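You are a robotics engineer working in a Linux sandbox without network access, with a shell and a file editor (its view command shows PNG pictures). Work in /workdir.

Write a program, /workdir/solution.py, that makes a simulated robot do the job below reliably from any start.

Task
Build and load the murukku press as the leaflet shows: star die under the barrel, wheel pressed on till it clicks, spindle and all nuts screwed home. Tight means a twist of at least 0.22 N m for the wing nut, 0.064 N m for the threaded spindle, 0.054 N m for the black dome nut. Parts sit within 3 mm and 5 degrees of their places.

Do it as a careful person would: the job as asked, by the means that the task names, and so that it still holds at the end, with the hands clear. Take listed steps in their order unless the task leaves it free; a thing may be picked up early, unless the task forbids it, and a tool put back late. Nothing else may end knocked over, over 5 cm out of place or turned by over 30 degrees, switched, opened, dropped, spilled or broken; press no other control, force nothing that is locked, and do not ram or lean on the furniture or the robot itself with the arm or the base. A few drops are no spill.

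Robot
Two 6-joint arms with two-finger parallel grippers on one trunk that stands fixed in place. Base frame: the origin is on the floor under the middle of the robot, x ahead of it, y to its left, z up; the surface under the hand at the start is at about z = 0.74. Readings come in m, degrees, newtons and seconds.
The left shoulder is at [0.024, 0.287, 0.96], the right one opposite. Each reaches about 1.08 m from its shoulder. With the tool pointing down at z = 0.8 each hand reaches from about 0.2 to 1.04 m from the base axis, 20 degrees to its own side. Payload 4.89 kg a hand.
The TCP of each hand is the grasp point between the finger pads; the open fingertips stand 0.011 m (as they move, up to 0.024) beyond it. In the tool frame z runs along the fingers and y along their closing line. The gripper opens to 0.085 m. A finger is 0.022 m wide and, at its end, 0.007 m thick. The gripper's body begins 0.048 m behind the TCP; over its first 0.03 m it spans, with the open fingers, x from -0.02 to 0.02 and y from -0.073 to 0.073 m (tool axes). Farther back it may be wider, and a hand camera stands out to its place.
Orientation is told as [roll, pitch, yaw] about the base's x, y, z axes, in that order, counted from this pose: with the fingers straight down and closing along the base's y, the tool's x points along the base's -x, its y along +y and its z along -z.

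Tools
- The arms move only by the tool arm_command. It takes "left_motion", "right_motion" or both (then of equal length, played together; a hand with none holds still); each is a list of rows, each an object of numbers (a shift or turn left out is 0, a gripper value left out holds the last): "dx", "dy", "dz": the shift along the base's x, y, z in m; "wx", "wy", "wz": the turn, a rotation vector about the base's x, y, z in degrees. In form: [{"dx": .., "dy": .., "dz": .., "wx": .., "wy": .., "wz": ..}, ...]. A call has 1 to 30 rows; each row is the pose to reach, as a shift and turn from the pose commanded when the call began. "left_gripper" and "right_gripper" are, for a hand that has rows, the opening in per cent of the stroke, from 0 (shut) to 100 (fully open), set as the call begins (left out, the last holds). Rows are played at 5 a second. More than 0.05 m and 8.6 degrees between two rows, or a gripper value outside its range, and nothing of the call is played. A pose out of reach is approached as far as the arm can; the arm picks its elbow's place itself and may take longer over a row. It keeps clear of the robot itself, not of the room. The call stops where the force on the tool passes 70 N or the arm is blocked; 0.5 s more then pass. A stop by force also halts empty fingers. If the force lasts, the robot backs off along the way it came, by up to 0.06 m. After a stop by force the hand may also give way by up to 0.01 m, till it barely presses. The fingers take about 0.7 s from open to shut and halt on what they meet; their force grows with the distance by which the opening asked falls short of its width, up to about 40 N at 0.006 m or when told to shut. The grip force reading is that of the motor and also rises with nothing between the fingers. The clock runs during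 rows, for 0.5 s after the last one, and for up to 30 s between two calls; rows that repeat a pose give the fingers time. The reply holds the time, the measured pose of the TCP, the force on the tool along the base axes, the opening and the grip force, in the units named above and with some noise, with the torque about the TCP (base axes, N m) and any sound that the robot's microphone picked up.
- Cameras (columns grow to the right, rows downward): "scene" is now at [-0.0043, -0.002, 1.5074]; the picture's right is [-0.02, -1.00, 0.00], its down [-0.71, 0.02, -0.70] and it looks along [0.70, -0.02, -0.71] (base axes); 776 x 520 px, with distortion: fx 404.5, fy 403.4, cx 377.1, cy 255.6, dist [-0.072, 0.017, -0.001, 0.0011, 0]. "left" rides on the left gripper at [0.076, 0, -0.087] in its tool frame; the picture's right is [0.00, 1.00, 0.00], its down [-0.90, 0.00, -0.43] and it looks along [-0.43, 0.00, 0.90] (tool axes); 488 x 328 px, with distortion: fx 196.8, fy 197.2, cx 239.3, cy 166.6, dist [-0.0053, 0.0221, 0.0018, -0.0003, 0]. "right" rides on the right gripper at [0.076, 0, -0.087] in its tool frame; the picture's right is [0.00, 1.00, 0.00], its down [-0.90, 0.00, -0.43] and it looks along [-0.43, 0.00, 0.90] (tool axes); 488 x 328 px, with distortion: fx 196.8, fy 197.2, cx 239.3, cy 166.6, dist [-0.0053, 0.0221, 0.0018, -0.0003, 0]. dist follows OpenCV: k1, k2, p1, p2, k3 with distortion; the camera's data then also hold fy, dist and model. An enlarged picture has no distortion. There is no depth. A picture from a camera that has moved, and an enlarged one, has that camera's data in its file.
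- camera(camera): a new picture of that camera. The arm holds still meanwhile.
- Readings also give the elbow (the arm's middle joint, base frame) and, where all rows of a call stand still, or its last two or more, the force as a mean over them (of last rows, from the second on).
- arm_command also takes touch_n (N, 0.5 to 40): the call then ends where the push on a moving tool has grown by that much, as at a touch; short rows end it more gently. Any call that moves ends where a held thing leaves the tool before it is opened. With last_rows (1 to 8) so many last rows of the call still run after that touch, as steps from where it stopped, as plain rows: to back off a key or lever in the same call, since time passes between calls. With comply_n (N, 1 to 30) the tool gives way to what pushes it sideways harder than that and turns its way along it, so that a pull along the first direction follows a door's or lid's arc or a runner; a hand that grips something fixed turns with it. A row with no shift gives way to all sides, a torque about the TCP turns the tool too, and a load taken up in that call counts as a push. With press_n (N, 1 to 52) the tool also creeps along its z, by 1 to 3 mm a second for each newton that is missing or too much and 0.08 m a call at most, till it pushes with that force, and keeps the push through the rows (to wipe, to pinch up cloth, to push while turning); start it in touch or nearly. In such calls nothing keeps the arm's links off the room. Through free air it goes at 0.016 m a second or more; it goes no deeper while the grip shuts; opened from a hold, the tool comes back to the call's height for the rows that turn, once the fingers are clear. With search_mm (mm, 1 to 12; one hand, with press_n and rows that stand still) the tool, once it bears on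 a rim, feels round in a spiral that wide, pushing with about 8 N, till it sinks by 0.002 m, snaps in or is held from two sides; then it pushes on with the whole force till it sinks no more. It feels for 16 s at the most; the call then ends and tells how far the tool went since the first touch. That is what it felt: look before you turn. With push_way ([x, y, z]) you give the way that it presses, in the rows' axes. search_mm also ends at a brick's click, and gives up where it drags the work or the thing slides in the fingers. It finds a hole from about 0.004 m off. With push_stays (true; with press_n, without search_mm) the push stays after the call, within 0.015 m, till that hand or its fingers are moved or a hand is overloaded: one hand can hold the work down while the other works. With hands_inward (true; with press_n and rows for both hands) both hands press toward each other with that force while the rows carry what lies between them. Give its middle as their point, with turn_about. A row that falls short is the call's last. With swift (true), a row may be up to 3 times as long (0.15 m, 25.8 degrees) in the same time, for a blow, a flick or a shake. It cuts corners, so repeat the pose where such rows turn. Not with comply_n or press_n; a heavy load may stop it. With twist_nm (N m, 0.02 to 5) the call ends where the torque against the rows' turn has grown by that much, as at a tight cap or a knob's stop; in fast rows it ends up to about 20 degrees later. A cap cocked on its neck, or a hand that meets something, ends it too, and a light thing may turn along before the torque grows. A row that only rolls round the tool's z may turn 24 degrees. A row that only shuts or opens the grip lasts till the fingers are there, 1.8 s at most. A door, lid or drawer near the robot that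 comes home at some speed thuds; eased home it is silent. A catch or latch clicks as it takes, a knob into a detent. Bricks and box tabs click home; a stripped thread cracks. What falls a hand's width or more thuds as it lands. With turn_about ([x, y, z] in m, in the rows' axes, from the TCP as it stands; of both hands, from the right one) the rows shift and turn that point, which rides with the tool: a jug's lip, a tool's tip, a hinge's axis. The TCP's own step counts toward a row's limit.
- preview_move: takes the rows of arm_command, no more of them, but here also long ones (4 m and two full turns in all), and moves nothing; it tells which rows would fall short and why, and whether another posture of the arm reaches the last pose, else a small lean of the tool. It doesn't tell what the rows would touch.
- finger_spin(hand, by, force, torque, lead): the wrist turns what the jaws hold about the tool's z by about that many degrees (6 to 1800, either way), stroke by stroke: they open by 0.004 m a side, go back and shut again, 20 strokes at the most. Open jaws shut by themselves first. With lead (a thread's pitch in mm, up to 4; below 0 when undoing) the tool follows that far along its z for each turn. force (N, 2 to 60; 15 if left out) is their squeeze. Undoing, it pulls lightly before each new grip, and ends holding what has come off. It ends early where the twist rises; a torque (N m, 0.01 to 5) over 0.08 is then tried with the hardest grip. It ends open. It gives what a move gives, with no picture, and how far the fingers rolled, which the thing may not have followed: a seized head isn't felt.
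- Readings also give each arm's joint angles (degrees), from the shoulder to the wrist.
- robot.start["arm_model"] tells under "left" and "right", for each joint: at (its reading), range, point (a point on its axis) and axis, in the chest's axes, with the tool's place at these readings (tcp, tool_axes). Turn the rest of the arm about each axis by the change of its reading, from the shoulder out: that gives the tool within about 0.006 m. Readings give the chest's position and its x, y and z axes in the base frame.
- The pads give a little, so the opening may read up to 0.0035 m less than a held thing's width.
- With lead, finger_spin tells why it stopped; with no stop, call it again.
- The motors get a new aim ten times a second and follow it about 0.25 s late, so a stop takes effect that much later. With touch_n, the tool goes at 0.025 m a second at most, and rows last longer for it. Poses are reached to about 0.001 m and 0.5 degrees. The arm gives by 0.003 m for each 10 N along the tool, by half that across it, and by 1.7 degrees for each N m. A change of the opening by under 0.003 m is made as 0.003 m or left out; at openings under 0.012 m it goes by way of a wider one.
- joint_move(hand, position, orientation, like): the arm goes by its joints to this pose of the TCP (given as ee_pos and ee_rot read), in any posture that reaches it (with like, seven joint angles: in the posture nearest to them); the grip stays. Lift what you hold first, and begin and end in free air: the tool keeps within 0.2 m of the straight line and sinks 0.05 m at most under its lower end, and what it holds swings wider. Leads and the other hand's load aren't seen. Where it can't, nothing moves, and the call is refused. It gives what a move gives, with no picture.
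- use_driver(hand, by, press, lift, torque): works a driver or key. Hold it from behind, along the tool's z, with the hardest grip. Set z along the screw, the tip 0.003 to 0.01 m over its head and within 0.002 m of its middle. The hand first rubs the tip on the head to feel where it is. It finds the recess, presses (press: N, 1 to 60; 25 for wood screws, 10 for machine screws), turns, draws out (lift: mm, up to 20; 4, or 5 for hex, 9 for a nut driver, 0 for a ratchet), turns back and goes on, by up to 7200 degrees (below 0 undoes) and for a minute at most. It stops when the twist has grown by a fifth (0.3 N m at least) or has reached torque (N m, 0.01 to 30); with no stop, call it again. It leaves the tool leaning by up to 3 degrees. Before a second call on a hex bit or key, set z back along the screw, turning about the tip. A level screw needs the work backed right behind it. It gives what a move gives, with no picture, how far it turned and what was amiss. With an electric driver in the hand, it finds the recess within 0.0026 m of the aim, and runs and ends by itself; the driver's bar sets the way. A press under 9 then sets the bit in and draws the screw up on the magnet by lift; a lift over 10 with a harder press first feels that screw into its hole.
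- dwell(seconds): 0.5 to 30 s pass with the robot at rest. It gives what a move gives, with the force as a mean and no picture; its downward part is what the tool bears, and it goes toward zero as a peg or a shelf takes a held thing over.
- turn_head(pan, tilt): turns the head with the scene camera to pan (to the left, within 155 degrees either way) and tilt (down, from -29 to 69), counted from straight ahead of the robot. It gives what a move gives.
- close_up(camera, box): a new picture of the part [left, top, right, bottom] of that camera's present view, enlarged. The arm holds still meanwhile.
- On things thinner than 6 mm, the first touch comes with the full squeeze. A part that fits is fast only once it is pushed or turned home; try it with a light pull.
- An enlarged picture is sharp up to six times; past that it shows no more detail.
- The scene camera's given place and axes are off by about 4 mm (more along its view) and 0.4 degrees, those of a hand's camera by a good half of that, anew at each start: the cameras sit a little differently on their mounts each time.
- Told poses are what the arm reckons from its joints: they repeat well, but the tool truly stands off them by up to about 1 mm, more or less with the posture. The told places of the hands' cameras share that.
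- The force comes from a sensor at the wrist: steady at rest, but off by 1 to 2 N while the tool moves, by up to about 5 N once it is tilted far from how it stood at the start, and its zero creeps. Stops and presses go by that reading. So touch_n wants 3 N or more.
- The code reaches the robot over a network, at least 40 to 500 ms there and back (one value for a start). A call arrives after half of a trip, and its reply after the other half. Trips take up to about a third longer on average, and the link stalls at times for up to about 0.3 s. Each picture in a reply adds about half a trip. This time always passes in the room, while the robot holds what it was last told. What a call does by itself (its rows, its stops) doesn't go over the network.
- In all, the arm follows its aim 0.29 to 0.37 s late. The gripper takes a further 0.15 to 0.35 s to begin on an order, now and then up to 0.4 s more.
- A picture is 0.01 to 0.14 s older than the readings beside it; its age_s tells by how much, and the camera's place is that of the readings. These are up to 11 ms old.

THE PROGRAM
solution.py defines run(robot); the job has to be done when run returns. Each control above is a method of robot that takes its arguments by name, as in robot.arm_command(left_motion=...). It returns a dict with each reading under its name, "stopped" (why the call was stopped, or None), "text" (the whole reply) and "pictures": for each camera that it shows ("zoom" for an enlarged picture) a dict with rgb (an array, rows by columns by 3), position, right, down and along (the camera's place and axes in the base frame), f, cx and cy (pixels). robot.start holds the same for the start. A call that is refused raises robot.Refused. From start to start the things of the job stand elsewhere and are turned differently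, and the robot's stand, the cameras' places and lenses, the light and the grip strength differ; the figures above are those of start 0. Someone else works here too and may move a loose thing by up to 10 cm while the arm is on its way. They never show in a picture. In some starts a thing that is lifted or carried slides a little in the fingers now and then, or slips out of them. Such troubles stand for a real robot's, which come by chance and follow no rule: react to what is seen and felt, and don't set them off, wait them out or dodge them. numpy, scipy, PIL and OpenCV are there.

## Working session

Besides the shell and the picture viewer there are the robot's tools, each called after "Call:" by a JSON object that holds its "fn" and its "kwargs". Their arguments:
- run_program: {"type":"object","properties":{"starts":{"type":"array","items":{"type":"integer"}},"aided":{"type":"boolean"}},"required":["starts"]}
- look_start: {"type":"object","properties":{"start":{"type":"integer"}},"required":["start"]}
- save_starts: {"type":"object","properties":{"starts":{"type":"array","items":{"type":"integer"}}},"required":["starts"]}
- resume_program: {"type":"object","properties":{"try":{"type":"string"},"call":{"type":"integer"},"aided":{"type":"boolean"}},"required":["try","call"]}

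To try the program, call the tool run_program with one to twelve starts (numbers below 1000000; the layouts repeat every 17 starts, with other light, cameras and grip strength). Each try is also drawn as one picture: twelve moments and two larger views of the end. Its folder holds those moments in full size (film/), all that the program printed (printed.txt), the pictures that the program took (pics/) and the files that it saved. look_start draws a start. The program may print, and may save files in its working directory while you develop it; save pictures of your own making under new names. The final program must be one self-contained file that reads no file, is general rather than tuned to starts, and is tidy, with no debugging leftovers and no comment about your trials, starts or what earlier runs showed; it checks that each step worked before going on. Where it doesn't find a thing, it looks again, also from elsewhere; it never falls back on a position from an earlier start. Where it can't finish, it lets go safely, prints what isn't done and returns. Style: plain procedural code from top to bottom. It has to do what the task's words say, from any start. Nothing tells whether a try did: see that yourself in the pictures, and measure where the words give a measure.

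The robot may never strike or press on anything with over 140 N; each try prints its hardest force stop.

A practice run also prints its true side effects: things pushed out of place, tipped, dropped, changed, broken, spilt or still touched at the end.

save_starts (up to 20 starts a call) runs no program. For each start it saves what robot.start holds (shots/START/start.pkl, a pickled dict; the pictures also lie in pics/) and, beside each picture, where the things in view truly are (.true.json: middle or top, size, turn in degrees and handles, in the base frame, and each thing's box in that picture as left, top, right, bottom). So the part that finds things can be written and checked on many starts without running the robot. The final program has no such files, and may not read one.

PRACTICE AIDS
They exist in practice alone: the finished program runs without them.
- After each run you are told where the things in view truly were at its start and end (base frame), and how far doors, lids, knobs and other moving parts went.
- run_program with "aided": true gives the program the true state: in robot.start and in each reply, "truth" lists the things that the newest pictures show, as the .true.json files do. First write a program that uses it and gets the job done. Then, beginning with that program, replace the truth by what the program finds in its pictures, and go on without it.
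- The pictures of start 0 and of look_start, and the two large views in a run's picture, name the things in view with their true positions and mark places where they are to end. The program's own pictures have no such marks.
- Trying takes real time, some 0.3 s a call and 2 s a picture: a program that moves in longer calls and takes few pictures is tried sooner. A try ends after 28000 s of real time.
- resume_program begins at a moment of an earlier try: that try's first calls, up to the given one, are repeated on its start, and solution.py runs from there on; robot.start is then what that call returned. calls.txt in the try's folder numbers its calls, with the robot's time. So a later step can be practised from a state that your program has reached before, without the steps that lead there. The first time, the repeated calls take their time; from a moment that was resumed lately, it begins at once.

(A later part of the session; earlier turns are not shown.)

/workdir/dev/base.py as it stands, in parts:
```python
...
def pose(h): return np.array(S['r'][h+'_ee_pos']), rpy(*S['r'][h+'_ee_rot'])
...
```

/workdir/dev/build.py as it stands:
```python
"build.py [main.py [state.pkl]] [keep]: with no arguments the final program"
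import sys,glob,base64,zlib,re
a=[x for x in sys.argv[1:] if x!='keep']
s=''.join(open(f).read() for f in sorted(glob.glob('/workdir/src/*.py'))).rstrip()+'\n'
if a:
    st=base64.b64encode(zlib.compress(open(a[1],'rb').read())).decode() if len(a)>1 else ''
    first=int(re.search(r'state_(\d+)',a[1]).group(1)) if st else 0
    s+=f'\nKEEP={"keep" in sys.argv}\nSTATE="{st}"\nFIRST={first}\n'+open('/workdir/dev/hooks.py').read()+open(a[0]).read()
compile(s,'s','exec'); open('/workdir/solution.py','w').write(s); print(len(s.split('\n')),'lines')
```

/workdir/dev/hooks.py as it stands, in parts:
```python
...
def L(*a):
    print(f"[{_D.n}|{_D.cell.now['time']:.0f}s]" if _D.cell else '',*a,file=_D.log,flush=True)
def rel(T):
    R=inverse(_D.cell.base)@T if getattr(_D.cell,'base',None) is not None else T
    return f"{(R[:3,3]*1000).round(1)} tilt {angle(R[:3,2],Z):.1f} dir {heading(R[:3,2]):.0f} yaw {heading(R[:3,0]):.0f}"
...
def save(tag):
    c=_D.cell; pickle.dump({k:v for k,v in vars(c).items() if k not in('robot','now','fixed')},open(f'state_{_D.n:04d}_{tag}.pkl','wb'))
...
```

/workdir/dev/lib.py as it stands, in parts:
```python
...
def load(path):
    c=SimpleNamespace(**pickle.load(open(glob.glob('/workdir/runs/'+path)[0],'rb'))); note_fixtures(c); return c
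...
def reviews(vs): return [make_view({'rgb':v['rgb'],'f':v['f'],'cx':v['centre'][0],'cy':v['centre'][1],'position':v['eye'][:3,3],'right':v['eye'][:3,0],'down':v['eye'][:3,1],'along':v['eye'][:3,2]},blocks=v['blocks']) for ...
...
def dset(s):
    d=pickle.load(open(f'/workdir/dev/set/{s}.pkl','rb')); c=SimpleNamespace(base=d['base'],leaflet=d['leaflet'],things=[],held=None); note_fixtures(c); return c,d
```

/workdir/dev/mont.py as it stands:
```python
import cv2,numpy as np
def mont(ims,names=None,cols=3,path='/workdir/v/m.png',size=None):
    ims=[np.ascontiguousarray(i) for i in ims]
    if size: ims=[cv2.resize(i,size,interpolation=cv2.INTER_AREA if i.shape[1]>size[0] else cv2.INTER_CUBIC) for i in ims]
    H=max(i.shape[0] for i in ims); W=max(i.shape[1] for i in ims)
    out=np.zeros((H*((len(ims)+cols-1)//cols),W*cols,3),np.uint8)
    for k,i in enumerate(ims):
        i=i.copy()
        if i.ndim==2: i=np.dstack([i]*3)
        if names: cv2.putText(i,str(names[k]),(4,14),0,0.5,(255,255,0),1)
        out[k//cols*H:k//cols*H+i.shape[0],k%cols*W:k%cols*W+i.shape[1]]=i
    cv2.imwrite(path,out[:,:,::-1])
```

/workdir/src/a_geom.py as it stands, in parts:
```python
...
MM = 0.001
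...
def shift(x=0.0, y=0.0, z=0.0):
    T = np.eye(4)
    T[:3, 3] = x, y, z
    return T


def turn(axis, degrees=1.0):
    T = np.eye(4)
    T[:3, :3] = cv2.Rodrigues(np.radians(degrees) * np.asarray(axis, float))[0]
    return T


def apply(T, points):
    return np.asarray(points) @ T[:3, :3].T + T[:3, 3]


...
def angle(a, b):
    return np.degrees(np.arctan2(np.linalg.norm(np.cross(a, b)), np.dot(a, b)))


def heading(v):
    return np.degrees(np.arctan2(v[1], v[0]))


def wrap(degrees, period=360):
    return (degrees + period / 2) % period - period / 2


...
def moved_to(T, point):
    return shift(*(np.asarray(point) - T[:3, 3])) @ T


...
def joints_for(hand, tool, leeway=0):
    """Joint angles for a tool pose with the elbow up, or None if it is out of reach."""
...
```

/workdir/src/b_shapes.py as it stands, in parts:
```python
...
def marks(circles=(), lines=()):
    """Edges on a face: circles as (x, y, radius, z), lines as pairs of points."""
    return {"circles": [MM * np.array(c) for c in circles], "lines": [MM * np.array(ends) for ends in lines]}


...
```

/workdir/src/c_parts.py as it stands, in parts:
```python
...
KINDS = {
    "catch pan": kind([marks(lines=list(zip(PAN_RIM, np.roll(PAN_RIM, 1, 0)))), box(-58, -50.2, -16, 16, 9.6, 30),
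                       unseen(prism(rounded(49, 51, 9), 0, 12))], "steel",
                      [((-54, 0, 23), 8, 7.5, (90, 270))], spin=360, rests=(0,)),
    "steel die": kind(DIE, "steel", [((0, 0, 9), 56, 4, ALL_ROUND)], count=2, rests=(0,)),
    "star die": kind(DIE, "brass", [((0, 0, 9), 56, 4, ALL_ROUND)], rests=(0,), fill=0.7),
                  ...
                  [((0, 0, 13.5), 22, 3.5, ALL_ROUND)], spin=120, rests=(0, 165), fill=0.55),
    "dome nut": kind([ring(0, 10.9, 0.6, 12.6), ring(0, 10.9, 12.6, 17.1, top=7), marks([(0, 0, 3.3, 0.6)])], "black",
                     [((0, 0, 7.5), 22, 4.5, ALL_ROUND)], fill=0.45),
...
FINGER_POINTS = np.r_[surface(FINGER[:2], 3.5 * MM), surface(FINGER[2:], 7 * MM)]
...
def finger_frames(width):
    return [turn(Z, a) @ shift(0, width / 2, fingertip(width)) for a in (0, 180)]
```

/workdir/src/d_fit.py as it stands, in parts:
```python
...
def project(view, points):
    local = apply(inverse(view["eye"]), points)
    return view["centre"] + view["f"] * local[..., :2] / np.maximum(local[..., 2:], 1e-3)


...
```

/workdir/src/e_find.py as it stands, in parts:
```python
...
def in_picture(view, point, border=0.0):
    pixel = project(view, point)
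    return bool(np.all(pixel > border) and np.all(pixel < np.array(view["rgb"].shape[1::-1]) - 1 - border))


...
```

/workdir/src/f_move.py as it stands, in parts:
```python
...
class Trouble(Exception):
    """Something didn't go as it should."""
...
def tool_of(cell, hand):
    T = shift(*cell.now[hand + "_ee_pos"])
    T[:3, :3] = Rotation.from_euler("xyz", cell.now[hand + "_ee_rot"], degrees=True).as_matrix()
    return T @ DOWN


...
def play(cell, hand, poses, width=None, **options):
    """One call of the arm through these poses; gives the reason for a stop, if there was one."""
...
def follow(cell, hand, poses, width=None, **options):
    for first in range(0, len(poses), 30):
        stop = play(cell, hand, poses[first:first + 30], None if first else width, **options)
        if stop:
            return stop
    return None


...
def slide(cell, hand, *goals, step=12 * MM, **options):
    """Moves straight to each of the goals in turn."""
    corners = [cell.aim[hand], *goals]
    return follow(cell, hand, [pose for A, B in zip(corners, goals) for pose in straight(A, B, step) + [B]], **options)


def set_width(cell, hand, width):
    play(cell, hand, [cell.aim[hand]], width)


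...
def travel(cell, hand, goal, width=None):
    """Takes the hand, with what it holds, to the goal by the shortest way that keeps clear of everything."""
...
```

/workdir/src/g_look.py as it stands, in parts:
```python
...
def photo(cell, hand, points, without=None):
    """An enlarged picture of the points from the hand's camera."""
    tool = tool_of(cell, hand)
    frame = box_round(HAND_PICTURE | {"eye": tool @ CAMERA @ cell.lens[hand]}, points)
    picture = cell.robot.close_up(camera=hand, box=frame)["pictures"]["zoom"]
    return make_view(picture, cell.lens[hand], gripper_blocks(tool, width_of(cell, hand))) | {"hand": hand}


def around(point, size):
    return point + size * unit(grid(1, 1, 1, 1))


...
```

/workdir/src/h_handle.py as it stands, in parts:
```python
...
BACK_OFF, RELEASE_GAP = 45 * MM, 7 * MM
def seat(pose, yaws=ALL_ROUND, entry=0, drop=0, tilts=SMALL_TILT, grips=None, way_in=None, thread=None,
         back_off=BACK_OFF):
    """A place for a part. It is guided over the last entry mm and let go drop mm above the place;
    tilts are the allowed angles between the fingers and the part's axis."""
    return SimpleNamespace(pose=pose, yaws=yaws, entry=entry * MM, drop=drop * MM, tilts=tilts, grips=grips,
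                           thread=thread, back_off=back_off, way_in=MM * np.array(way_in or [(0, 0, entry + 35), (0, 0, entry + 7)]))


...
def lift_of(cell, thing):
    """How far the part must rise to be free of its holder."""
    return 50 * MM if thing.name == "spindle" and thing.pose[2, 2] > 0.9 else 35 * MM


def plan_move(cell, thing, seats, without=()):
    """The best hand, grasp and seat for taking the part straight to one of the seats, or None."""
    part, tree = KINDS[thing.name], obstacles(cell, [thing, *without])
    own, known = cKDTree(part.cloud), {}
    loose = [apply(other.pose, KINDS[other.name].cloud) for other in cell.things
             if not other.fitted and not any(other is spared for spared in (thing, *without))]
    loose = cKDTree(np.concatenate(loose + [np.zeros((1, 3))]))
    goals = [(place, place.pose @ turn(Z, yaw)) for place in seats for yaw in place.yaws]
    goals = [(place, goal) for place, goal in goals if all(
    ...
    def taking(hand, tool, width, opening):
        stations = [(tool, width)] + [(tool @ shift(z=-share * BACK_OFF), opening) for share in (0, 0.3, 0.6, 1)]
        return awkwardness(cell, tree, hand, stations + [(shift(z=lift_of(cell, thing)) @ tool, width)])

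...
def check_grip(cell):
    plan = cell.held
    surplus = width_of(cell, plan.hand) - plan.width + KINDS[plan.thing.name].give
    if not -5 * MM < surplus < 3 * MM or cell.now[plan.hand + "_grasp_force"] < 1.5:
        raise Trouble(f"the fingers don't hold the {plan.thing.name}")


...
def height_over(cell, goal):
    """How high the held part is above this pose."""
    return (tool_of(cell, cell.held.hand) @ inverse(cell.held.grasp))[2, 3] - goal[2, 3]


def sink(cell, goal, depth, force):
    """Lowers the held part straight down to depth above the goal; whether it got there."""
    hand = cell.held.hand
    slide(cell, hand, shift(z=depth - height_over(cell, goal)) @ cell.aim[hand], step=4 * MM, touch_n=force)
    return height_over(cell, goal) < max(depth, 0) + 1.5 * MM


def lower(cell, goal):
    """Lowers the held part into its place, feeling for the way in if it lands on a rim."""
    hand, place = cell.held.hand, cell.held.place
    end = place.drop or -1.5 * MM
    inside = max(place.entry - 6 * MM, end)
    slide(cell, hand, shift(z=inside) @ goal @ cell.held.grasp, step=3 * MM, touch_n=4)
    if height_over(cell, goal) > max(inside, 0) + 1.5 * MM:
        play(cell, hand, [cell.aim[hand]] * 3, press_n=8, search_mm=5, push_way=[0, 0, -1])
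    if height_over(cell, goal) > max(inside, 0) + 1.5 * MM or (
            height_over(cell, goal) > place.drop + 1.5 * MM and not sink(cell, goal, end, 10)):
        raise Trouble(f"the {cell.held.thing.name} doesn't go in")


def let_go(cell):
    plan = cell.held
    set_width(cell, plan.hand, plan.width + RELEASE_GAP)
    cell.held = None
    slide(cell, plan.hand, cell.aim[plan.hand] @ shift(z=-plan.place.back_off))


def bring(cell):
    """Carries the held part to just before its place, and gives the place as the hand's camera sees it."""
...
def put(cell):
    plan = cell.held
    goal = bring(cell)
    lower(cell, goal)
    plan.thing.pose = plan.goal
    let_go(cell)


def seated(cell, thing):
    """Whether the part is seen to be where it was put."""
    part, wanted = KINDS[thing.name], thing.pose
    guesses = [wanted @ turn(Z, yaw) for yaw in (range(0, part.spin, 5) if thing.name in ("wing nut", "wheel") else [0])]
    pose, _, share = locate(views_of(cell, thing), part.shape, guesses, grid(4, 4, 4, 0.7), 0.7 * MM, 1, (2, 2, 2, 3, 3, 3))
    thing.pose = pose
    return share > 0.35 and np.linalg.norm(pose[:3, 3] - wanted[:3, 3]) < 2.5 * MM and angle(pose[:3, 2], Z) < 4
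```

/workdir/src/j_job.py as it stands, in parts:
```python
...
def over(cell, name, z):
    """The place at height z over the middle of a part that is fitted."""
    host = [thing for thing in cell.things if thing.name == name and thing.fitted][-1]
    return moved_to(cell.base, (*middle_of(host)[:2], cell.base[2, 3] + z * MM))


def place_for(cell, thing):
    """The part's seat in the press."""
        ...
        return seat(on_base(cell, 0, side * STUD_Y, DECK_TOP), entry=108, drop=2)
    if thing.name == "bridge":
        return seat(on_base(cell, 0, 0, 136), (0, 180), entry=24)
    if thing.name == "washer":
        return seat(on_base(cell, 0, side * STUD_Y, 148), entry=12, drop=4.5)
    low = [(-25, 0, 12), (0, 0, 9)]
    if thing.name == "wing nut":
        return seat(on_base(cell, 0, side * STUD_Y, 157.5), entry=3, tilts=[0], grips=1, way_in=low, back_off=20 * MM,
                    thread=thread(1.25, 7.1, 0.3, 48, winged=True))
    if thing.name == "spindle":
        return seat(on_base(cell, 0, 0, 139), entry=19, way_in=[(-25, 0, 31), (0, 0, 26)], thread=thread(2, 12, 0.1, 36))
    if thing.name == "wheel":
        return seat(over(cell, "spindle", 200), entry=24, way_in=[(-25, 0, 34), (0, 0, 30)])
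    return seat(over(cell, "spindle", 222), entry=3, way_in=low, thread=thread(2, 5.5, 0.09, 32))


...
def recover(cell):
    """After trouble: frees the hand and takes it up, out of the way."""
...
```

```bash
cd /workdir && cat dev/lib.py dev/ev.py dev/hooks.py 2>/dev/null; cat dev/lg; cat dev/fm.py
```

```text
import sys,glob,pickle,json,time
sys.path.insert(0,'/workdir/dev')
from mont import mont
for _f in sorted(glob.glob('/workdir/src/*.py')): exec(compile(open(_f).read(),_f,'exec'))
np.set_printoptions(precision=4,suppress=True,linewidth=170)
def draw(view,shape,pose,img=None,col=(0,255,0),spacing=5,k=1):
    if img is None:
        img=view['rgb'].copy()
        if k!=1: img=cv2.resize(img,None,fx=k,fy=k,interpolation=cv2.INTER_CUBIC)
    _,px,_=outline_in(view,shape,pose,spacing)
    for u,v in (px+0.5)*k-0.5: cv2.circle(img,(int(round(u*8)),int(round(v*8))),6,col,-1,cv2.LINE_AA,3)
    return img
def rect(view,T,x0,x1,y0,y1,res=0.1,grid=5):
    xs=np.arange(x0,x1,res); ys=np.arange(y1,y0,-res)
    P=np.stack(np.broadcast_arrays(xs[None,:],ys[:,None],0*xs[None,:]),-1)*MM
    im=sample(view['rgb'],project(view,apply(T,P))).copy()
    ov=im.copy()
    for x in range(int(np.ceil(x0/grid))*grid,int(x1),grid):
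        u=int((x-x0)/res); cv2.line(ov,(u,0),(u,im.shape[0]),(0,255,255),1); cv2.putText(im,str(x),(u+1,im.shape[0]-3),0,0.35,(255,255,0),1); cv2.putText(ov,str(x),(u+1,im.shape[0]-3),0,0.35,(255,255,0),1)
    for y in range(int(np.ceil(y0/grid))*grid,int(y1),grid):
        v=int((y1-y)/res); cv2.line(ov,(0,v),(im.shape[1],v),(0,255,255),1); cv2.putText(im,str(y),(1,v-2),0,0.35,(255,255,0),1); cv2.putText(ov,str(y),(1,v-2),0,0.35,(255,255,0),1)
    return cv2.addWeighted(im,0.7,ov,0.3,0)
from scipy.spatial import cKDTree
def measure(fn,p0,items,free=None,reaches=(5,4,3,2,2,2),spread=[2,2,2,2,2,5],damp=1.0):
    "items: list of [views,pose]; joint fit of dims and poses"
    p=dict(p0); free=free or list(p)
    for reach in reaches:
        S=fn(**p); V=[fn(**dict(p,**{k:p[k]+0.02})) for k in free]; n=len(free)
        A=np.eye(n)*damp; b=np.zeros(n); keep=[]
        for it in items:
            Ap=np.diag(np.r_[np.zeros(n),1/np.array(spread,float)**2]); bp=np.zeros(n+6)
            for v in it[0]:
                pts,px,nr=outline_in(v,S,it[1],4)
                if len(pts)<8: continue
                miss,clear=nearest_edges(v,px,nr,reach); J=[]
                for s in V:
                    q,qx,_=outline_in(v,s,it[1],4); dd,i=cKDTree(q).query(pts); j=np.sum((qx[i]-px)*nr,1)/0.02
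                    j[dd>0.06*MM]=0; J.append(j)
                for e in np.eye(6): J.append(np.sum((project(v,apply(it[1]@nudge(0.01*e),pts))-px)*nr,1)/0.01)
                J=np.array(J).T; w=clear/(1+(miss/(0.5*reach))**2)**2/reach**2
                Ap+=J.T@(J*w[:,None]); bp+=J.T@(w*miss)
            D=np.linalg.inv(Ap[n:,n:]); A+=Ap[:n,:n]-Ap[:n,n:]@D@Ap[n:,:n]; b+=bp[:n]-Ap[:n,n:]@D@bp[n:]; keep.append((D,Ap,bp))
        x=np.linalg.solve(A,b)
        for k,dx in zip(free,x): p[k]+=dx
        for it,(D,Ap,bp) in zip(items,keep): it[1]=it[1]@nudge(D@(bp[n:]-Ap[n:,:n]@x))
    print({k:round(float(v),2) for k,v in p.items()}); return p
DATA={0:'006_start0',**{s:f'007_start{s}' for s in (1,2,3,4,5,7,8,10)}}
def data(s): return pickle.load(open(f'/workdir/runs/{DATA[s]}/data.pkl','rb'))
def L(*a): print(*a)
def load(path):
    c=SimpleNamespace(**pickle.load(open(glob.glob('/workdir/runs/'+path)[0],'rb'))); note_fixtures(c); return c
def rel(c,T):
    R=inverse(c.base)@T
    return f"{(R[:3,3]*1000).round(1)} tilt {angle(R[:3,2],Z):.1f} dir {heading(R[:3,2]):.0f} yaw {heading(R[:3,0]):.0f}"
TN={'catch pan':'catch pan','brass star die':'star die','spare steel die':'steel die','brass barrel':'barrel','dough log':'dough','piston':'piston','green bridge bar':'bridge','pillar sleeve':'sleeve','thick washer':'washer','wing nut':'wing nut','threaded spindle':'spindle','red hand wheel':'wheel','black dome nut':'dome nut'}
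def truths(run):
    out=[]
    for n,T in pickle.load(open(f'/workdir/runs/{run}/truth.pkl','rb')).items():
        for t in (T['things'] if isinstance(T,dict) else T):
            if t['name'] in TN and not any(np.linalg.norm(np.array(t['centre'])-o[1])<0.004 for o in out): out.append((TN[t['name']],np.array(t['centre']),t))
    return out
def rec(run): return pickle.load(open(f'/workdir/runs/{run}/rec.pkl','rb'))
def reviews(vs): return [make_view({'rgb':v['rgb'],'f':v['f'],'cx':v['centre'][0],'cy':v['centre'][1],'position':v['eye'][:3,3],'right':v['eye'][:3,0],'down':v['eye'][:3,1],'along':v['eye'][:3,2]},blocks=v['blocks']) for v in vs]
NEW=(6,9,11,12,13,14,15,16)
def dset(s):
    d=pickle.load(open(f'/workdir/dev/set/{s}.pkl','rb')); c=SimpleNamespace(base=d['base'],leaflet=d['leaflet'],things=[],held=None); note_fixtures(c); return c,d
"ev.py survey|close [starts]"
exec(open('/workdir/dev/lib.py').read())
from multiprocessing import Pool
cv2.setNumThreads(1)
_loc=locate; last={}
def locate(*a,**k):
    r=_loc(*a,**k); last.setdefault('r',[]).append(r); return r
def one(s):
    global views_of
    c,d=dset(s); out=[]; ims=[]; t0=time.time()
    if sys.argv[1]=='survey':
        spot_parts(c,reviews(d['survey']))
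        for t in c.things:
            m=middle_of(t); b=min(d['truth'],key=lambda o:np.linalg.norm(o[1]['centre']-m)); e=(m-b[1]['centre'])*1000
            if t.name=='dome nut': out.append('dome '+rel(c,t.pose)[:32])
            elif b[0]!=t.name or np.linalg.norm(e)>5: out.append(f'{t.name}~{b[0]} {e.round(0)}')
        out+=[f'MISSING {n}' for n in KINDS if missing(c,n)]
        pickle.dump(c.things,open(f'/workdir/dev/set/{s}_things.pkl','wb'))
    else:
        c.things=pickle.load(open(f'/workdir/dev/set/{s}_things.pkl','rb'))
        for n,t,V in d['parts']:
            if n not in KINDS or (len(sys.argv)>3 and n not in sys.argv[3:]): continue
            th=[x for x in c.things if x.name==n and np.linalg.norm(middle_of(x)-t['centre'])<0.02]
            if not th: th=[SimpleNamespace(name=n,pose=shift(*(t['centre']-KINDS[n].middle)),fitted=False)]; c.things+=th
            th=th[0]; vs=prepared([v|{'blocks':v['blocks']+scenery(c,th)} for v in reviews(V)],KINDS[n],middle_of(th))
            views_of=lambda *a: vs; last['r']=[]; ok=inspect(c,th); r=last['r'][0]; pose=th.pose if ok else r[0]
            e=(apply(pose,KINDS[n].middle)-t['centre'])*1000; tilt=angle(pose[:3,2],Z)
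            if not ok or np.linalg.norm(e)>2.4 or abs(tilt-t['tilt'])>3 or r[2]<0.5-0.1*KINDS[n].ridged:
                out.append(f'{n}{"" if ok else " BAD"} {e.round(1)} tilt {tilt:.0f}/{t["tilt"]} sh {r[2]:.2f}')
                ims+=[(draw(v,KINDS[n].shape,pose,spacing=7),f'{s} {n}') for v in vs]
        pickle.dump(c.things,open(f'/workdir/dev/set/{s}_seen.pkl','wb'))
    return s,out,ims,time.time()-t0
S=[int(x) for x in sys.argv[2].split(',')] if len(sys.argv)>2 and sys.argv[2]!='all' else range(1,17)
allims=[]
with Pool(2) as P:
    for s,out,ims,dt in P.imap(one,S): print(s,f'{dt:.0f}s','; '.join(out),flush=True); allims+=ims
if allims: mont([i for i,n in allims[:36]],[n for i,n in allims[:36]],cols=6,size=(280,188))

# ======== DEV HOOKS
import pickle,time,base64,os,zlib,json
np.set_printoptions(precision=2,suppress=True,linewidth=170)
_D=SimpleNamespace(cell=None,n=0,log=open('log.txt','w'),rec=[],k=0,truth={},moves=open('moves.txt','w'))
def L(*a):
    print(f"[{_D.n}|{_D.cell.now['time']:.0f}s]" if _D.cell else '',*a,file=_D.log,flush=True)
def rel(T):
    R=inverse(_D.cell.base)@T if getattr(_D.cell,'base',None) is not None else T
    return f"{(R[:3,3]*1000).round(1)} tilt {angle(R[:3,2],Z):.1f} dir {heading(R[:3,2]):.0f} yaw {heading(R[:3,0]):.0f}"
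class _Robot:
    def __init__(s,r): s.r=r; s.start=r.start; s.Refused=r.Refused
    def __getattr__(s,k):
        def f(**a):
            r=getattr(s.r,k)(**a); _D.n+=1
            if r.get('truth'): _D.truth[_D.n]=r['truth']
            if k=='arm_command': print(_D.n,json.dumps([a,{x:r[x] for x in r if x.endswith(('ee_pos','ee_rot','stopped','text'))}]),file=_D.moves,flush=True)
            if k not in('close_up','camera','preview_move'):
                h='left' if 'left_motion' in a or a.get('hand')=='left' else 'right'
                o={x:y for x,y in a.items() if 'motion' not in x}
                if r['stopped'] or set(o)-{h+'_gripper'} or len(a.get(h+'_motion',[]))==1 or 'sound' in r['text'].lower() or 'heard' in r['text'].lower():
                    b=_D.cell.base[:3,3] if getattr(_D.cell,'base',None) is not None else 0
                    extra=[l for l in r['text'].split('\n') if not l.startswith(('time','left','right','chest','head'))]
                    L('   >',k[:3],h[0],len(a.get(h+'_motion',[])),{x.replace(h+'_',''):np.round(y,3).tolist() for x,y in o.items()},((np.array(r[h+'_ee_pos'])-b)*1000).round(1),np.array(r[h+'_ee_rot']),'F',np.array(r[h+'_force']),'T',np.array(r[h+'_torque']),'w',round(r[h+'_width']*1000,1),r[h+'_grasp_force'],' '.join(extra).replace('the force on the tool changed by as much as was asked','TOUCH').split('; the commanded pose')[0][:400] if 'search_mm' not in a and 'press_n' not in a else ' '.join(extra)[:500])
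            return r
        return f
_locate=locate
def locate(views,shape,guesses,offsets,*a,**k):
    t0=time.time(); res=_locate(views,shape,guesses,offsets,*a,**k)
    who=sys._getframe(1).f_code.co_name
    if who not in('candidates','spot_parts'):
        name=([n for n,p in KINDS.items() if p.shape is shape]+['-'])[0].replace('steel ','')
        L(' locate',who,name,rel(res[0]),f'share {res[2]:.2f} moved {np.linalg.norm(res[0][:3,3]-guesses[0][:3,3])*1000:.1f}mm {angle(res[0][:3,2],guesses[0][:3,2]):.1f}deg {time.time()-t0:.1f}s')
        ims=[]
        for v in views[:3]:
            im=v['rgb'].copy(); _,px,_=outline_in(v,shape,res[0],6)
            for u,w in px: cv2.circle(im,(int(round(u*8)),int(round(w*8))),6,(0,255,0),-1,cv2.LINE_AA,3)
            ims.append(cv2.resize(im,(488,327)))
        _D.k+=1; cv2.imwrite(f'fit_{_D.n:04d}_{_D.k:03d}_{who}_{name.replace(" ","")}.jpg',np.hstack(ims)[:,:,::-1])
        if KEEP: _D.rec.append((who,name,[{x:v[x] for x in('rgb','eye','f','centre')}|{'blocks':v['blocks']} for v in views],guesses[0],res[0],res[2],_D.n))
    return res
import sys,traceback
def save(tag):
    c=_D.cell; pickle.dump({k:v for k,v in vars(c).items() if k not in('robot','now','fixed')},open(f'state_{_D.n:04d}_{tag}.pkl','wb'))
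def dev_cell(robot):
    c=new_cell(_Robot(robot)); _D.cell=c
    if STATE:
        vars(c).update(pickle.loads(zlib.decompress(base64.b64decode(STATE)))); note_fixtures(c); _D.n=FIRST
    return c
def run(robot):
    c=dev_cell(robot)
    try: dev_main(c)
    except Exception: L(traceback.format_exc()); print(traceback.format_exc()[-150:])
    finally:
        if KEEP: pickle.dump(_D.rec,open('rec.pkl','wb'))
        if _D.truth: pickle.dump(_D.truth,open('truth.pkl','wb'))
#!/bin/bash
# lg run [from-pattern]
f=$(ls -d /workdir/runs/$1*|head -1)/log.txt
grep -v '^    [a-z~^]\|^  *[~^]*$' $f | sed -n "/${2:-.}/,\$p" | sed 's/  */ /g' | cut -c1-${W:-230}
"fm.py run pattern... : montage of fit pictures"
import sys,glob,cv2,numpy as np
sys.path.insert(0,'/workdir/dev'); from mont import mont
r=glob.glob(f'/workdir/runs/{sys.argv[1]}*')[0]; ims=[];names=[]
for p in sys.argv[2:]:
    for f in sorted(glob.glob(f'{r}/fit_*{p}*')+glob.glob(f'{r}/film/{p}*')+glob.glob(f'{r}/pics/{p}*png')):
        im=cv2.imread(f)[:,:,::-1]
        if 'fit_' in f:
            for k in range(im.shape[1]//488): ims.append(im[:,k*488:k*488+488]); names.append(f.split('/')[-1][4:-4])
        else: ims.append(im); names.append(f.split('/')[-1])
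mont(ims,names,cols=min(len(ims),3 if len(ims)<10 else 4),size=(488,327) if len(ims)<10 else (400,268)); print(len(ims))
```

```bash
cd /workdir && cat > /tmp/a.py <<'E'
exec(open('/workdir/dev/lib.py').read())
for s in range(1,17):
    c,d=dset(s)
    print(s,[ (n,t['tilt']) for n,t in d['truth'] if n in('dome nut','wheel','piston','barrel') and t['tilt']>3], [n for n,t,V in d['parts'] if n not in KINDS or n=='dome nut'], any(n=='dome nut' for n,t in d['truth']))
c,d=dset(11); ims=[]
p=apply(c.base,MM*np.array([-213,-473,-3]))
for v in reviews(d['survey']):
    if in_picture(v,p,5):
        u,w=project(v,p).astype(int); im=np.pad(v['rgb'],((40,40),(40,40),(0,0)))[w:w+80,u:u+80]
        ims.append(cv2.resize(np.clip(im.astype(float)*2,0,255).astype(np.uint8),None,fx=5,fy=5,interpolation=cv2.INTER_CUBIC))
c,d=dset(9)
p=apply(c.base,MM*np.array([116,-272,-3]))
for v in reviews(d['survey']):
    if in_picture(v,p,5):
        u,w=project(v,p).astype(int); im=np.pad(v['rgb'],((40,40),(40,40),(0,0)))[w:w+80,u:u+80]
        ims.append(cv2.resize(np.clip(im.astype(float)*2,0,255).astype(np.uint8),None,fx=5,fy=5,interpolation=cv2.INTER_CUBIC))
mont(ims,['']*len(ims),cols=3,size=(400,400))
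E
OMP_NUM_THREADS=1 python3 /tmp/a.py; python3 - <<'E'
import json,glob
for s in (9,11):
    for f in glob.glob(f'/workdir/shots/{s}/pics/*.true.json'):
        T=json.load(open(f)); T=T['things'] if isinstance(T,dict) else T
        print(s,f.split('/')[-1],[t for t in T if 'dome' in t['name']])
E
```

```text
1 [('barrel', 90), ('wheel', 15)] [] False
2 [('piston', 21)] [] False
3 [('wheel', 17)] [] False
4 [('piston', 21)] [] False
5 [] [] False
6 [] ['dome nut', 'dome close'] False
7 [('wheel', 14)] [] False
8 [] [] False
9 [('piston', 24)] [] False
10 [('wheel', 18)] [] False
11 [] [] False
12 [] ['dome nut', 'dome close'] False
13 [('wheel', 16)] ['dome nut', 'dome close'] False
14 [] ['dome nut'] False
15 [] ['dome nut', 'dome close'] False
16 [] ['dome nut', 'dome close'] False
9 000_scene.true.json []
9 000_right.true.json []
9 000_left.true.json []
11 000_scene.true.json []
11 000_right.true.json []
11 000_left.true.json []
```

View /workdir/v/m.png

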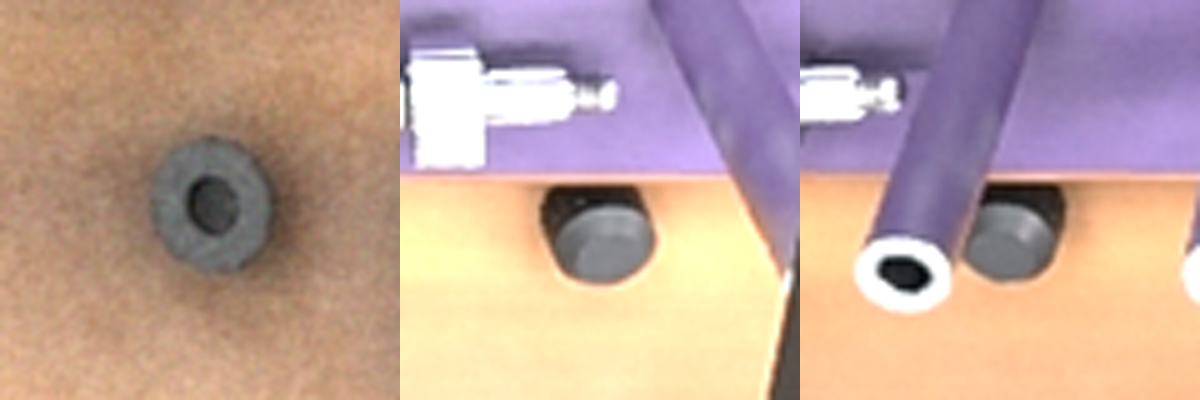

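```bash
cd /workdir && cat > src/i_screw.py <<'E'
# ---------------------------------------------------------------- screwing and pressing

def thread(pitch, torque, opening, winged=False, turns=6):
    """A thread of this pitch (mm), to be done up till the twist has grown by torque;
    between strokes the fingers open to opening (mm)."""
    return SimpleNamespace(pitch=pitch * MM, length=turns * pitch * MM, degrees=360 * turns, torque=torque,
                           opening=opening * MM, winged=winged)


def free_turn(plan, way):
    """How far the arm can turn the part from its goal, anticlockwise for way 1 and clockwise for -1."""
    goal = shift(*plan.place.way_in[-1]) @ plan.goal
    blocked = (a for a in range(5, 360, 5) if joints_for(plan.hand, goal @ turn(Z, way * a) @ plan.grasp) is None)
    return max(next(blocked, 360) - 10, 0)


def stroke(cell, screw, end, width=None, step=22, **options):
    """Turns the hand about the screw's axis till it stands at end (degrees clockwise). With the fingers
    shut it follows the thread down, and the turn is counted. Gives the reason for a stop."""
    plan, idle = cell.held, bool(width)
    step = step if angle(plan.grasp[:3, 2], -Z) < 1 else min(step, 8)

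    def tool_at(degrees):
        turned = screw.turned + (0 if idle else degrees - screw.at)
        return screw.axis @ turn(Z, -degrees) @ shift(z=-min(screw.pitch * turned / 360, screw.length)) @ plan.grasp

    poses = [tool_at(degrees) for degrees in np.linspace(screw.at, end, int(abs(end - screw.at) / step) + 2)]
    stop = follow(cell, plan.hand, [cell.aim[plan.hand]] + poses, width, **options)
    tool = tool_of(cell, plan.hand)
    reached = wrap(heading(tool_at(0)[:3, 1]) - heading(tool[:3, 1]) - 170) + 170
    if idle and stop:
        raise Trouble(f"the hand was stopped while turning back ({stop})")
    if not idle:
        check_grip(cell)
        screw.axis = shift(*0.5 * (tool - tool_at(reached))[:2, 3]) @ screw.axis
        screw.turned += reached - screw.at
        L('stroke', f'{reached:.0f} {screw.turned:.0f}', rel(tool @ inverse(plan.grasp)), stop and stop[:20], cell.now[plan.hand+'_torque'])
    screw.at = reached
    return stop


def has_taken(cell):
    """A light pull tells whether the thread holds the part."""
    hand = cell.held.hand
    slack, pulls = tool_of(cell, hand), []
    for rise in (0.8, 3.3):
        play(cell, hand, [shift(z=rise * MM) @ slack] * 4)
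        pulls.append(-cell.now[hand + "_force"][2])
    L('pull', pulls)
    play(cell, hand, [slack] * 2)
    return pulls[1] - pulls[0] > 2.5


def start_thread(cell):
    """Sets the held part on its thread and turns it under a light push till the thread takes it."""
    plan = cell.held
    plan.goal = plan.goal @ turn(Z, free_turn(plan, 1))
    for _ in range(3):
        goal = bring(cell)
        lower(cell, goal)
        centre = apply(tool_of(cell, plan.hand) @ inverse(plan.grasp), (0, 0, 0))
        screw = SimpleNamespace(**vars(plan.place.thread), axis=moved_to(goal, (*centre[:2], goal[2, 3])), at=0, turned=0)
        stroke(cell, screw, min(free_turn(plan, -1), 180), step=8, twist_nm=0.25, press_n=5, push_way=[0, 0, -1])
        if has_taken(cell):
            return screw
        slide(cell, plan.hand, shift(*plan.place.way_in[-1]) @ goal @ turn(Z, -screw.at) @ plan.grasp, step=5 * MM)
    raise Trouble(f"the thread doesn't take the {plan.thing.name}")


def take_anew(cell, screw):
    """Lets go of a part that stands in its thread and takes it again, as upright as the arm can."""
    thing = cell.held.thing
    thing.pose = screw.axis
    plan = plan_move(cell, thing, [seat(screw.axis, [0], way_in=[(0, 0, 0)], thread=screw, back_off=25 * MM)], lift=0)
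    if plan and angle(plan.grasp[:3, 2], cell.held.grasp[:3, 2] * (0, 0, 1)) < angle(cell.held.grasp[:3, 2], -Z) - 4:
        let_go(cell)
        plan.goal = screw.axis = screw.axis @ turn(Z, free_turn(plan, 1))
        tool = screw.axis @ shift(z=-screw.pitch * screw.turned / 360) @ plan.grasp
        travel(cell, plan.hand, tool @ shift(z=-25 * MM), screw.opening)
        slide(cell, plan.hand, tool, step=5 * MM)
        cell.held, screw.at = plan, 0


def screw_in(cell):
    """Turns the held part home: in quick strokes till it is nearly there, then slowly till it is tight."""
    screw = start_thread(cell)
    if not screw.winged:
        take_anew(cell, screw)
    plan, span = cell.held, 180 if screw.winged else free_turn(cell.held, -1)
    near = screw.degrees - 25
    while screw.turned < screw.degrees + 720:
        if screw.at > span - (2 if screw.winged else 85):
            stroke(cell, screw, max(screw.at - 180, 0) if screw.winged else 0, screw.opening)
        if screw.turned < near - 5:
            if stroke(cell, screw, min(span, screw.at + near - screw.turned), 0, twist_nm=0.2):
                near = screw.turned
            continue
        set_width(cell, plan.hand, 0)
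        begin = screw.at
        stop = stroke(cell, screw, begin + (120 if screw.winged else 60), step=2, twist_nm=screw.torque)
        if stop and (screw.winged or screw.at - begin < 15):
            if screw.turned < screw.degrees - 180:
                raise Trouble(f"the {plan.thing.name} has jammed before it is home")
            if not screw.winged:
                stroke(cell, screw, screw.at + 25, step=4)
            plan.thing.pose = moved_to(cell.base, screw.axis[:3, 3]) @ shift(z=-screw.length)
            return let_go(cell)
    raise Trouble(f"the {plan.thing.name} doesn't get tight")


def press_on(cell, plan):
    """The fingertips press on the wheel's hub, astride the spindle's end, till it clicks."""
    hand, gap, tool = plan.hand, 13 * MM, moved_to(plan.goal @ plan.grasp, (0, 0, 0))
    tips = apply(tool, np.concatenate([apply(frame, FINGER_POINTS) for frame in finger_frames(gap)]))
    lowest = tips[tips[:, 2] < tips[:, 2].min() + 0.5 * MM].mean(0)
    tool = moved_to(tool, apply(plan.thing.pose, (0, 0, 18 * MM)) - lowest)
    slide(cell, hand, shift(z=15 * MM) @ tool, width=gap)
    slide(cell, hand, shift(z=-3 * MM) @ tool, step=3 * MM, touch_n=4)
    heard = ""
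    for force in (22, 30, 38):
        if "snap" not in heard and "click" not in heard:
            play(cell, hand, [cell.aim[hand]] * 8, press_n=force, push_way=[0, 0, -1])
            heard = str(cell.now.get("heard"))
    slide(cell, hand, shift(z=20 * MM) @ tool)
    if "snap" not in heard and "click" not in heard:
        raise Trouble("the wheel doesn't click")
E
python3 - <<'E'
import re
p='/workdir/src/h_handle.py'; s=open(p).read()
s=s.replace('def plan_move(cell, thing, seats, without=()):','def plan_move(cell, thing, seats, without=(), lift=None):')
s=s.replace('stations + [(shift(z=lift_of(cell, thing)) @ tool, width)])','stations + [(shift(z=lift_of(cell, thing) if lift is None else lift) @ tool, width)])')
s=s.replace('''        stations = [(tool, width)] + [(tool @ shift(z=-share * BACK_OFF), opening) for share in (0, 0.3, 0.6, 1)]''','''        back = BACK_OFF if lift is None else seats[0].back_off
        stations = [(tool, width)] + [(tool @ shift(z=-share * back), opening) for share in (0, 0.3, 0.6, 1)]''')
old=s[s.index('def lower(cell, goal):'):s.index('def let_go(cell):')]
new='''def lower(cell, goal):
    """Lowers the held part into its place, feeling for the way in wherever it lands on a rim."""
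    hand, place = cell.held.hand, cell.held.place
    end = place.drop or -1.5 * MM
    inside = max(place.entry - 6 * MM, end)
    slide(cell, hand, shift(z=inside) @ goal @ cell.held.grasp, step=3 * MM, touch_n=4)
    for depth in (inside, end):
        if height_over(cell, goal) > max(depth, 0) + 1.5 * MM and not sink(cell, goal, depth, 4 if depth == inside else 8):
            play(cell, hand, [cell.aim[hand]] * 3, press_n=8, search_mm=5, push_way=[0, 0, -1])
            if height_over(cell, goal) > max(depth, 0) + 1.5 * MM and not sink(cell, goal, depth, 10):
                raise Trouble(f"the {cell.held.thing.name} doesn't go in")


'''
s=s.replace(old,new).replace('< 2.5 * MM and angle','< 3.5 * MM and angle')
open(p,'w').write(s)
p='/workdir/src/j_job.py'; s=open(p).read()
s=s.replace('thread(1.25, 7.1, 0.3, 48, winged=True)','thread(1.25, 0.3, 48, winged=True)').replace('thread(2, 12, 0.1, 36)','thread(2, 0.085, 36)').replace('thread(2, 5.5, 0.09, 32)','thread(1, 0.075, 32)').replace('over(cell, "spindle", 200)','over(cell, "spindle", 199.1)')
open(p,'w').write(s)
p='/workdir/src/c_parts.py'; s=open(p).read()
s=s.replace('marks([(0, 0, 3.3, 0.6)])','marks([(0, 0, 4.5, 0.6)])')
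open(p,'w').write(s)
E
cat > dev/x1.py <<'E'
def dev_main(cell):
    plan=cell.held; hand=plan.hand
    plan.place=place_for(cell,plan.thing); plan.goal=moved_to(plan.goal,plan.place.pose[:3,3])
    screw_in(cell); L(seated(cell,plan.thing)); plan.thing.fitted=True; save('nut')
    plan=retry(take_up,cell,'spindle')
    screw_in(cell); L(seated(cell,plan.thing)); plan.thing.fitted=True; save('spindle')
    plan=retry(take_up,cell,'wheel'); put(cell); press_on(cell,plan)
    L(seated(cell,plan.thing)); plan.thing.fitted=True; save('wheel')
    plan=retry(take_up,cell,'dome nut'); hand=plan.hand
    plan.goal=plan.goal @ turn(Z, free_turn(plan, 1))
    goal=bring(cell); save('domeover')
    L(sink(cell,goal,-8*MM,5),height_over(cell,goal)); photo(cell,hand,around(goal[:3,3],0.05))
    play(cell, hand, [cell.aim[hand]] * 3, press_n=8, search_mm=5, push_way=[0, 0, -1]); L(height_over(cell,goal))
    h=height_over(cell,goal); goal=tool_of(cell,hand)@inverse(plan.grasp)@shift(z=0.001); plan.goal=moved_to(plan.goal,goal[:3,3]); goal=plan.goal
    screw = SimpleNamespace(**vars(plan.place.thread), axis=goal, at=0, turned=0)
    span=free_turn(plan,-1); L('span',span)
    stroke(cell, screw, min(span, 180), step=8, twist_nm=0.25, press_n=5, push_way=[0, 0, -1]); L(has_taken(cell))
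    for i in range(14):
        stroke(cell,screw,0,screw.opening); set_width(cell,hand,0)
        stop=stroke(cell,screw,min(span,180),step=6,twist_nm=0.08)
        has_taken(cell)
        if stop and screw.at<20: break
        if i%3==0: photo(cell,hand,around(goal[:3,3],0.04))
    stroke(cell,screw,screw.at+25,step=4); stroke(cell,screw,screw.at+90,step=8); stroke(cell,screw,screw.at+20,step=2,twist_nm=0.1)
    plan.thing.pose=shift(z=-0.004)@goal; let_go(cell); L(seated(cell,plan.thing)); plan.thing.fitted=True; save('dome')
def retry(f,*a):
    for i in range(3):
        try: return f(*a)
        except Trouble as e: L('TROUBLE',e); recover(a[0])
E
python3 dev/build.py dev/x1.py runs/018_start3/state_0410_nutover.pkl
```

```text
1614 lines
```

Call:
{"fn": "resume_program", "kwargs": {"try": "018_start3", "call": 410}}

```text
start 3: the program ran to its end; ended at 934 s after 60 calls; force stops 0; side effects: murukku spindle is still touched; picture: runs/025_start3/film.png
truly, at the start (base frame, m): catch pan middle [0.588, 0.35, 0.767], turned 178.0 degrees; brass star die middle [0.549, 0.2, 0.758], turned 57.0 degrees; spare steel die middle [0.595, 0.036, 0.758], turned -178.0 degrees; spare steel die middle [0.639, -0.097, 0.758], turned -49.0 degrees; brass barrel middle [0.805, 0.37, 0.783], turned -90.0 degrees; dough log middle [0.778, 0.473, 0.759], turned 4.0 degrees; piston middle [0.809, 0.288, 0.77], turned -165.0 degrees; green bridge bar middle [0.715, 0.295, 0.773], turned -90.0 degrees; pillar sleeve middle [0.815, -0.21, 0.794], turned -90.0 degrees; thick washer middle [0.735, -0.21, 0.763], turned -90.0 degrees; pillar sleeve middle [0.815, -0.265, 0.794], turned -90.0 degrees; thick washer middle [0.735, -0.265, 0.763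], turned -90.0 degrees; wing nut middle [0.85, -0.262, 0.76], turned 125.0 degrees; wing nut middle [0.776, -0.442, 0.749], turned -68.0 degrees; threaded spindle middle [0.715, -0.337, 0.763], turned -50.0 degrees; red hand wheel middle [0.65, -0.435, 0.76], turned 7.0 degrees
truly, at the end (base frame, m): catch pan middle [0.752, -0.002, 0.775], turned -90.0 degrees; brass star die middle [0.755, 0.0, 0.81], turned 73.0 degrees; spare steel die middle [0.755, 0.116, 0.766], turned -90.0 degrees; spare steel die middle [0.755, -0.116, 0.766], turned -50.0 degrees; brass barrel middle [0.756, 0.0, 0.838], turned -91.0 degrees; piston middle [0.756, 0.0, 0.861], turned -164.0 degrees; green bridge bar middle [0.754, 0.0, 0.899], turned -90.0 degrees; pillar sleeve middle [0.755, 0.058, 0.846], turned -88.0 degrees; thick washer middle [0.755, 0.058, 0.901], turned -92.0 degrees; pillar sleeve middle [0.755, -0.058, 0.846], turned -86.0 degrees; thick washer middle [0.755, -0.058, 0.901], turned -90.0 degrees; wing nut middle [0.755, 0.058, 0.912], turned -32.0 degrees; threaded spindle middle [0.754, -0.003, 0.958], turned -53.0 degrees; black dome nut middle [0.526, -0.31, 0.76], turned -158.0 degrees; green press frame middle [0.755, 0.0, 0.833], turned -90.0 degrees; purple work board middle [0.695, 0.0, 0.76], turned -90.0 degrees
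 File "solution.py", line 1240, in lower
    raise Trouble(f"the {cell.held.thing.name} doesn't go in")
<run_path>.Trouble: the spindle doesn't go in
```

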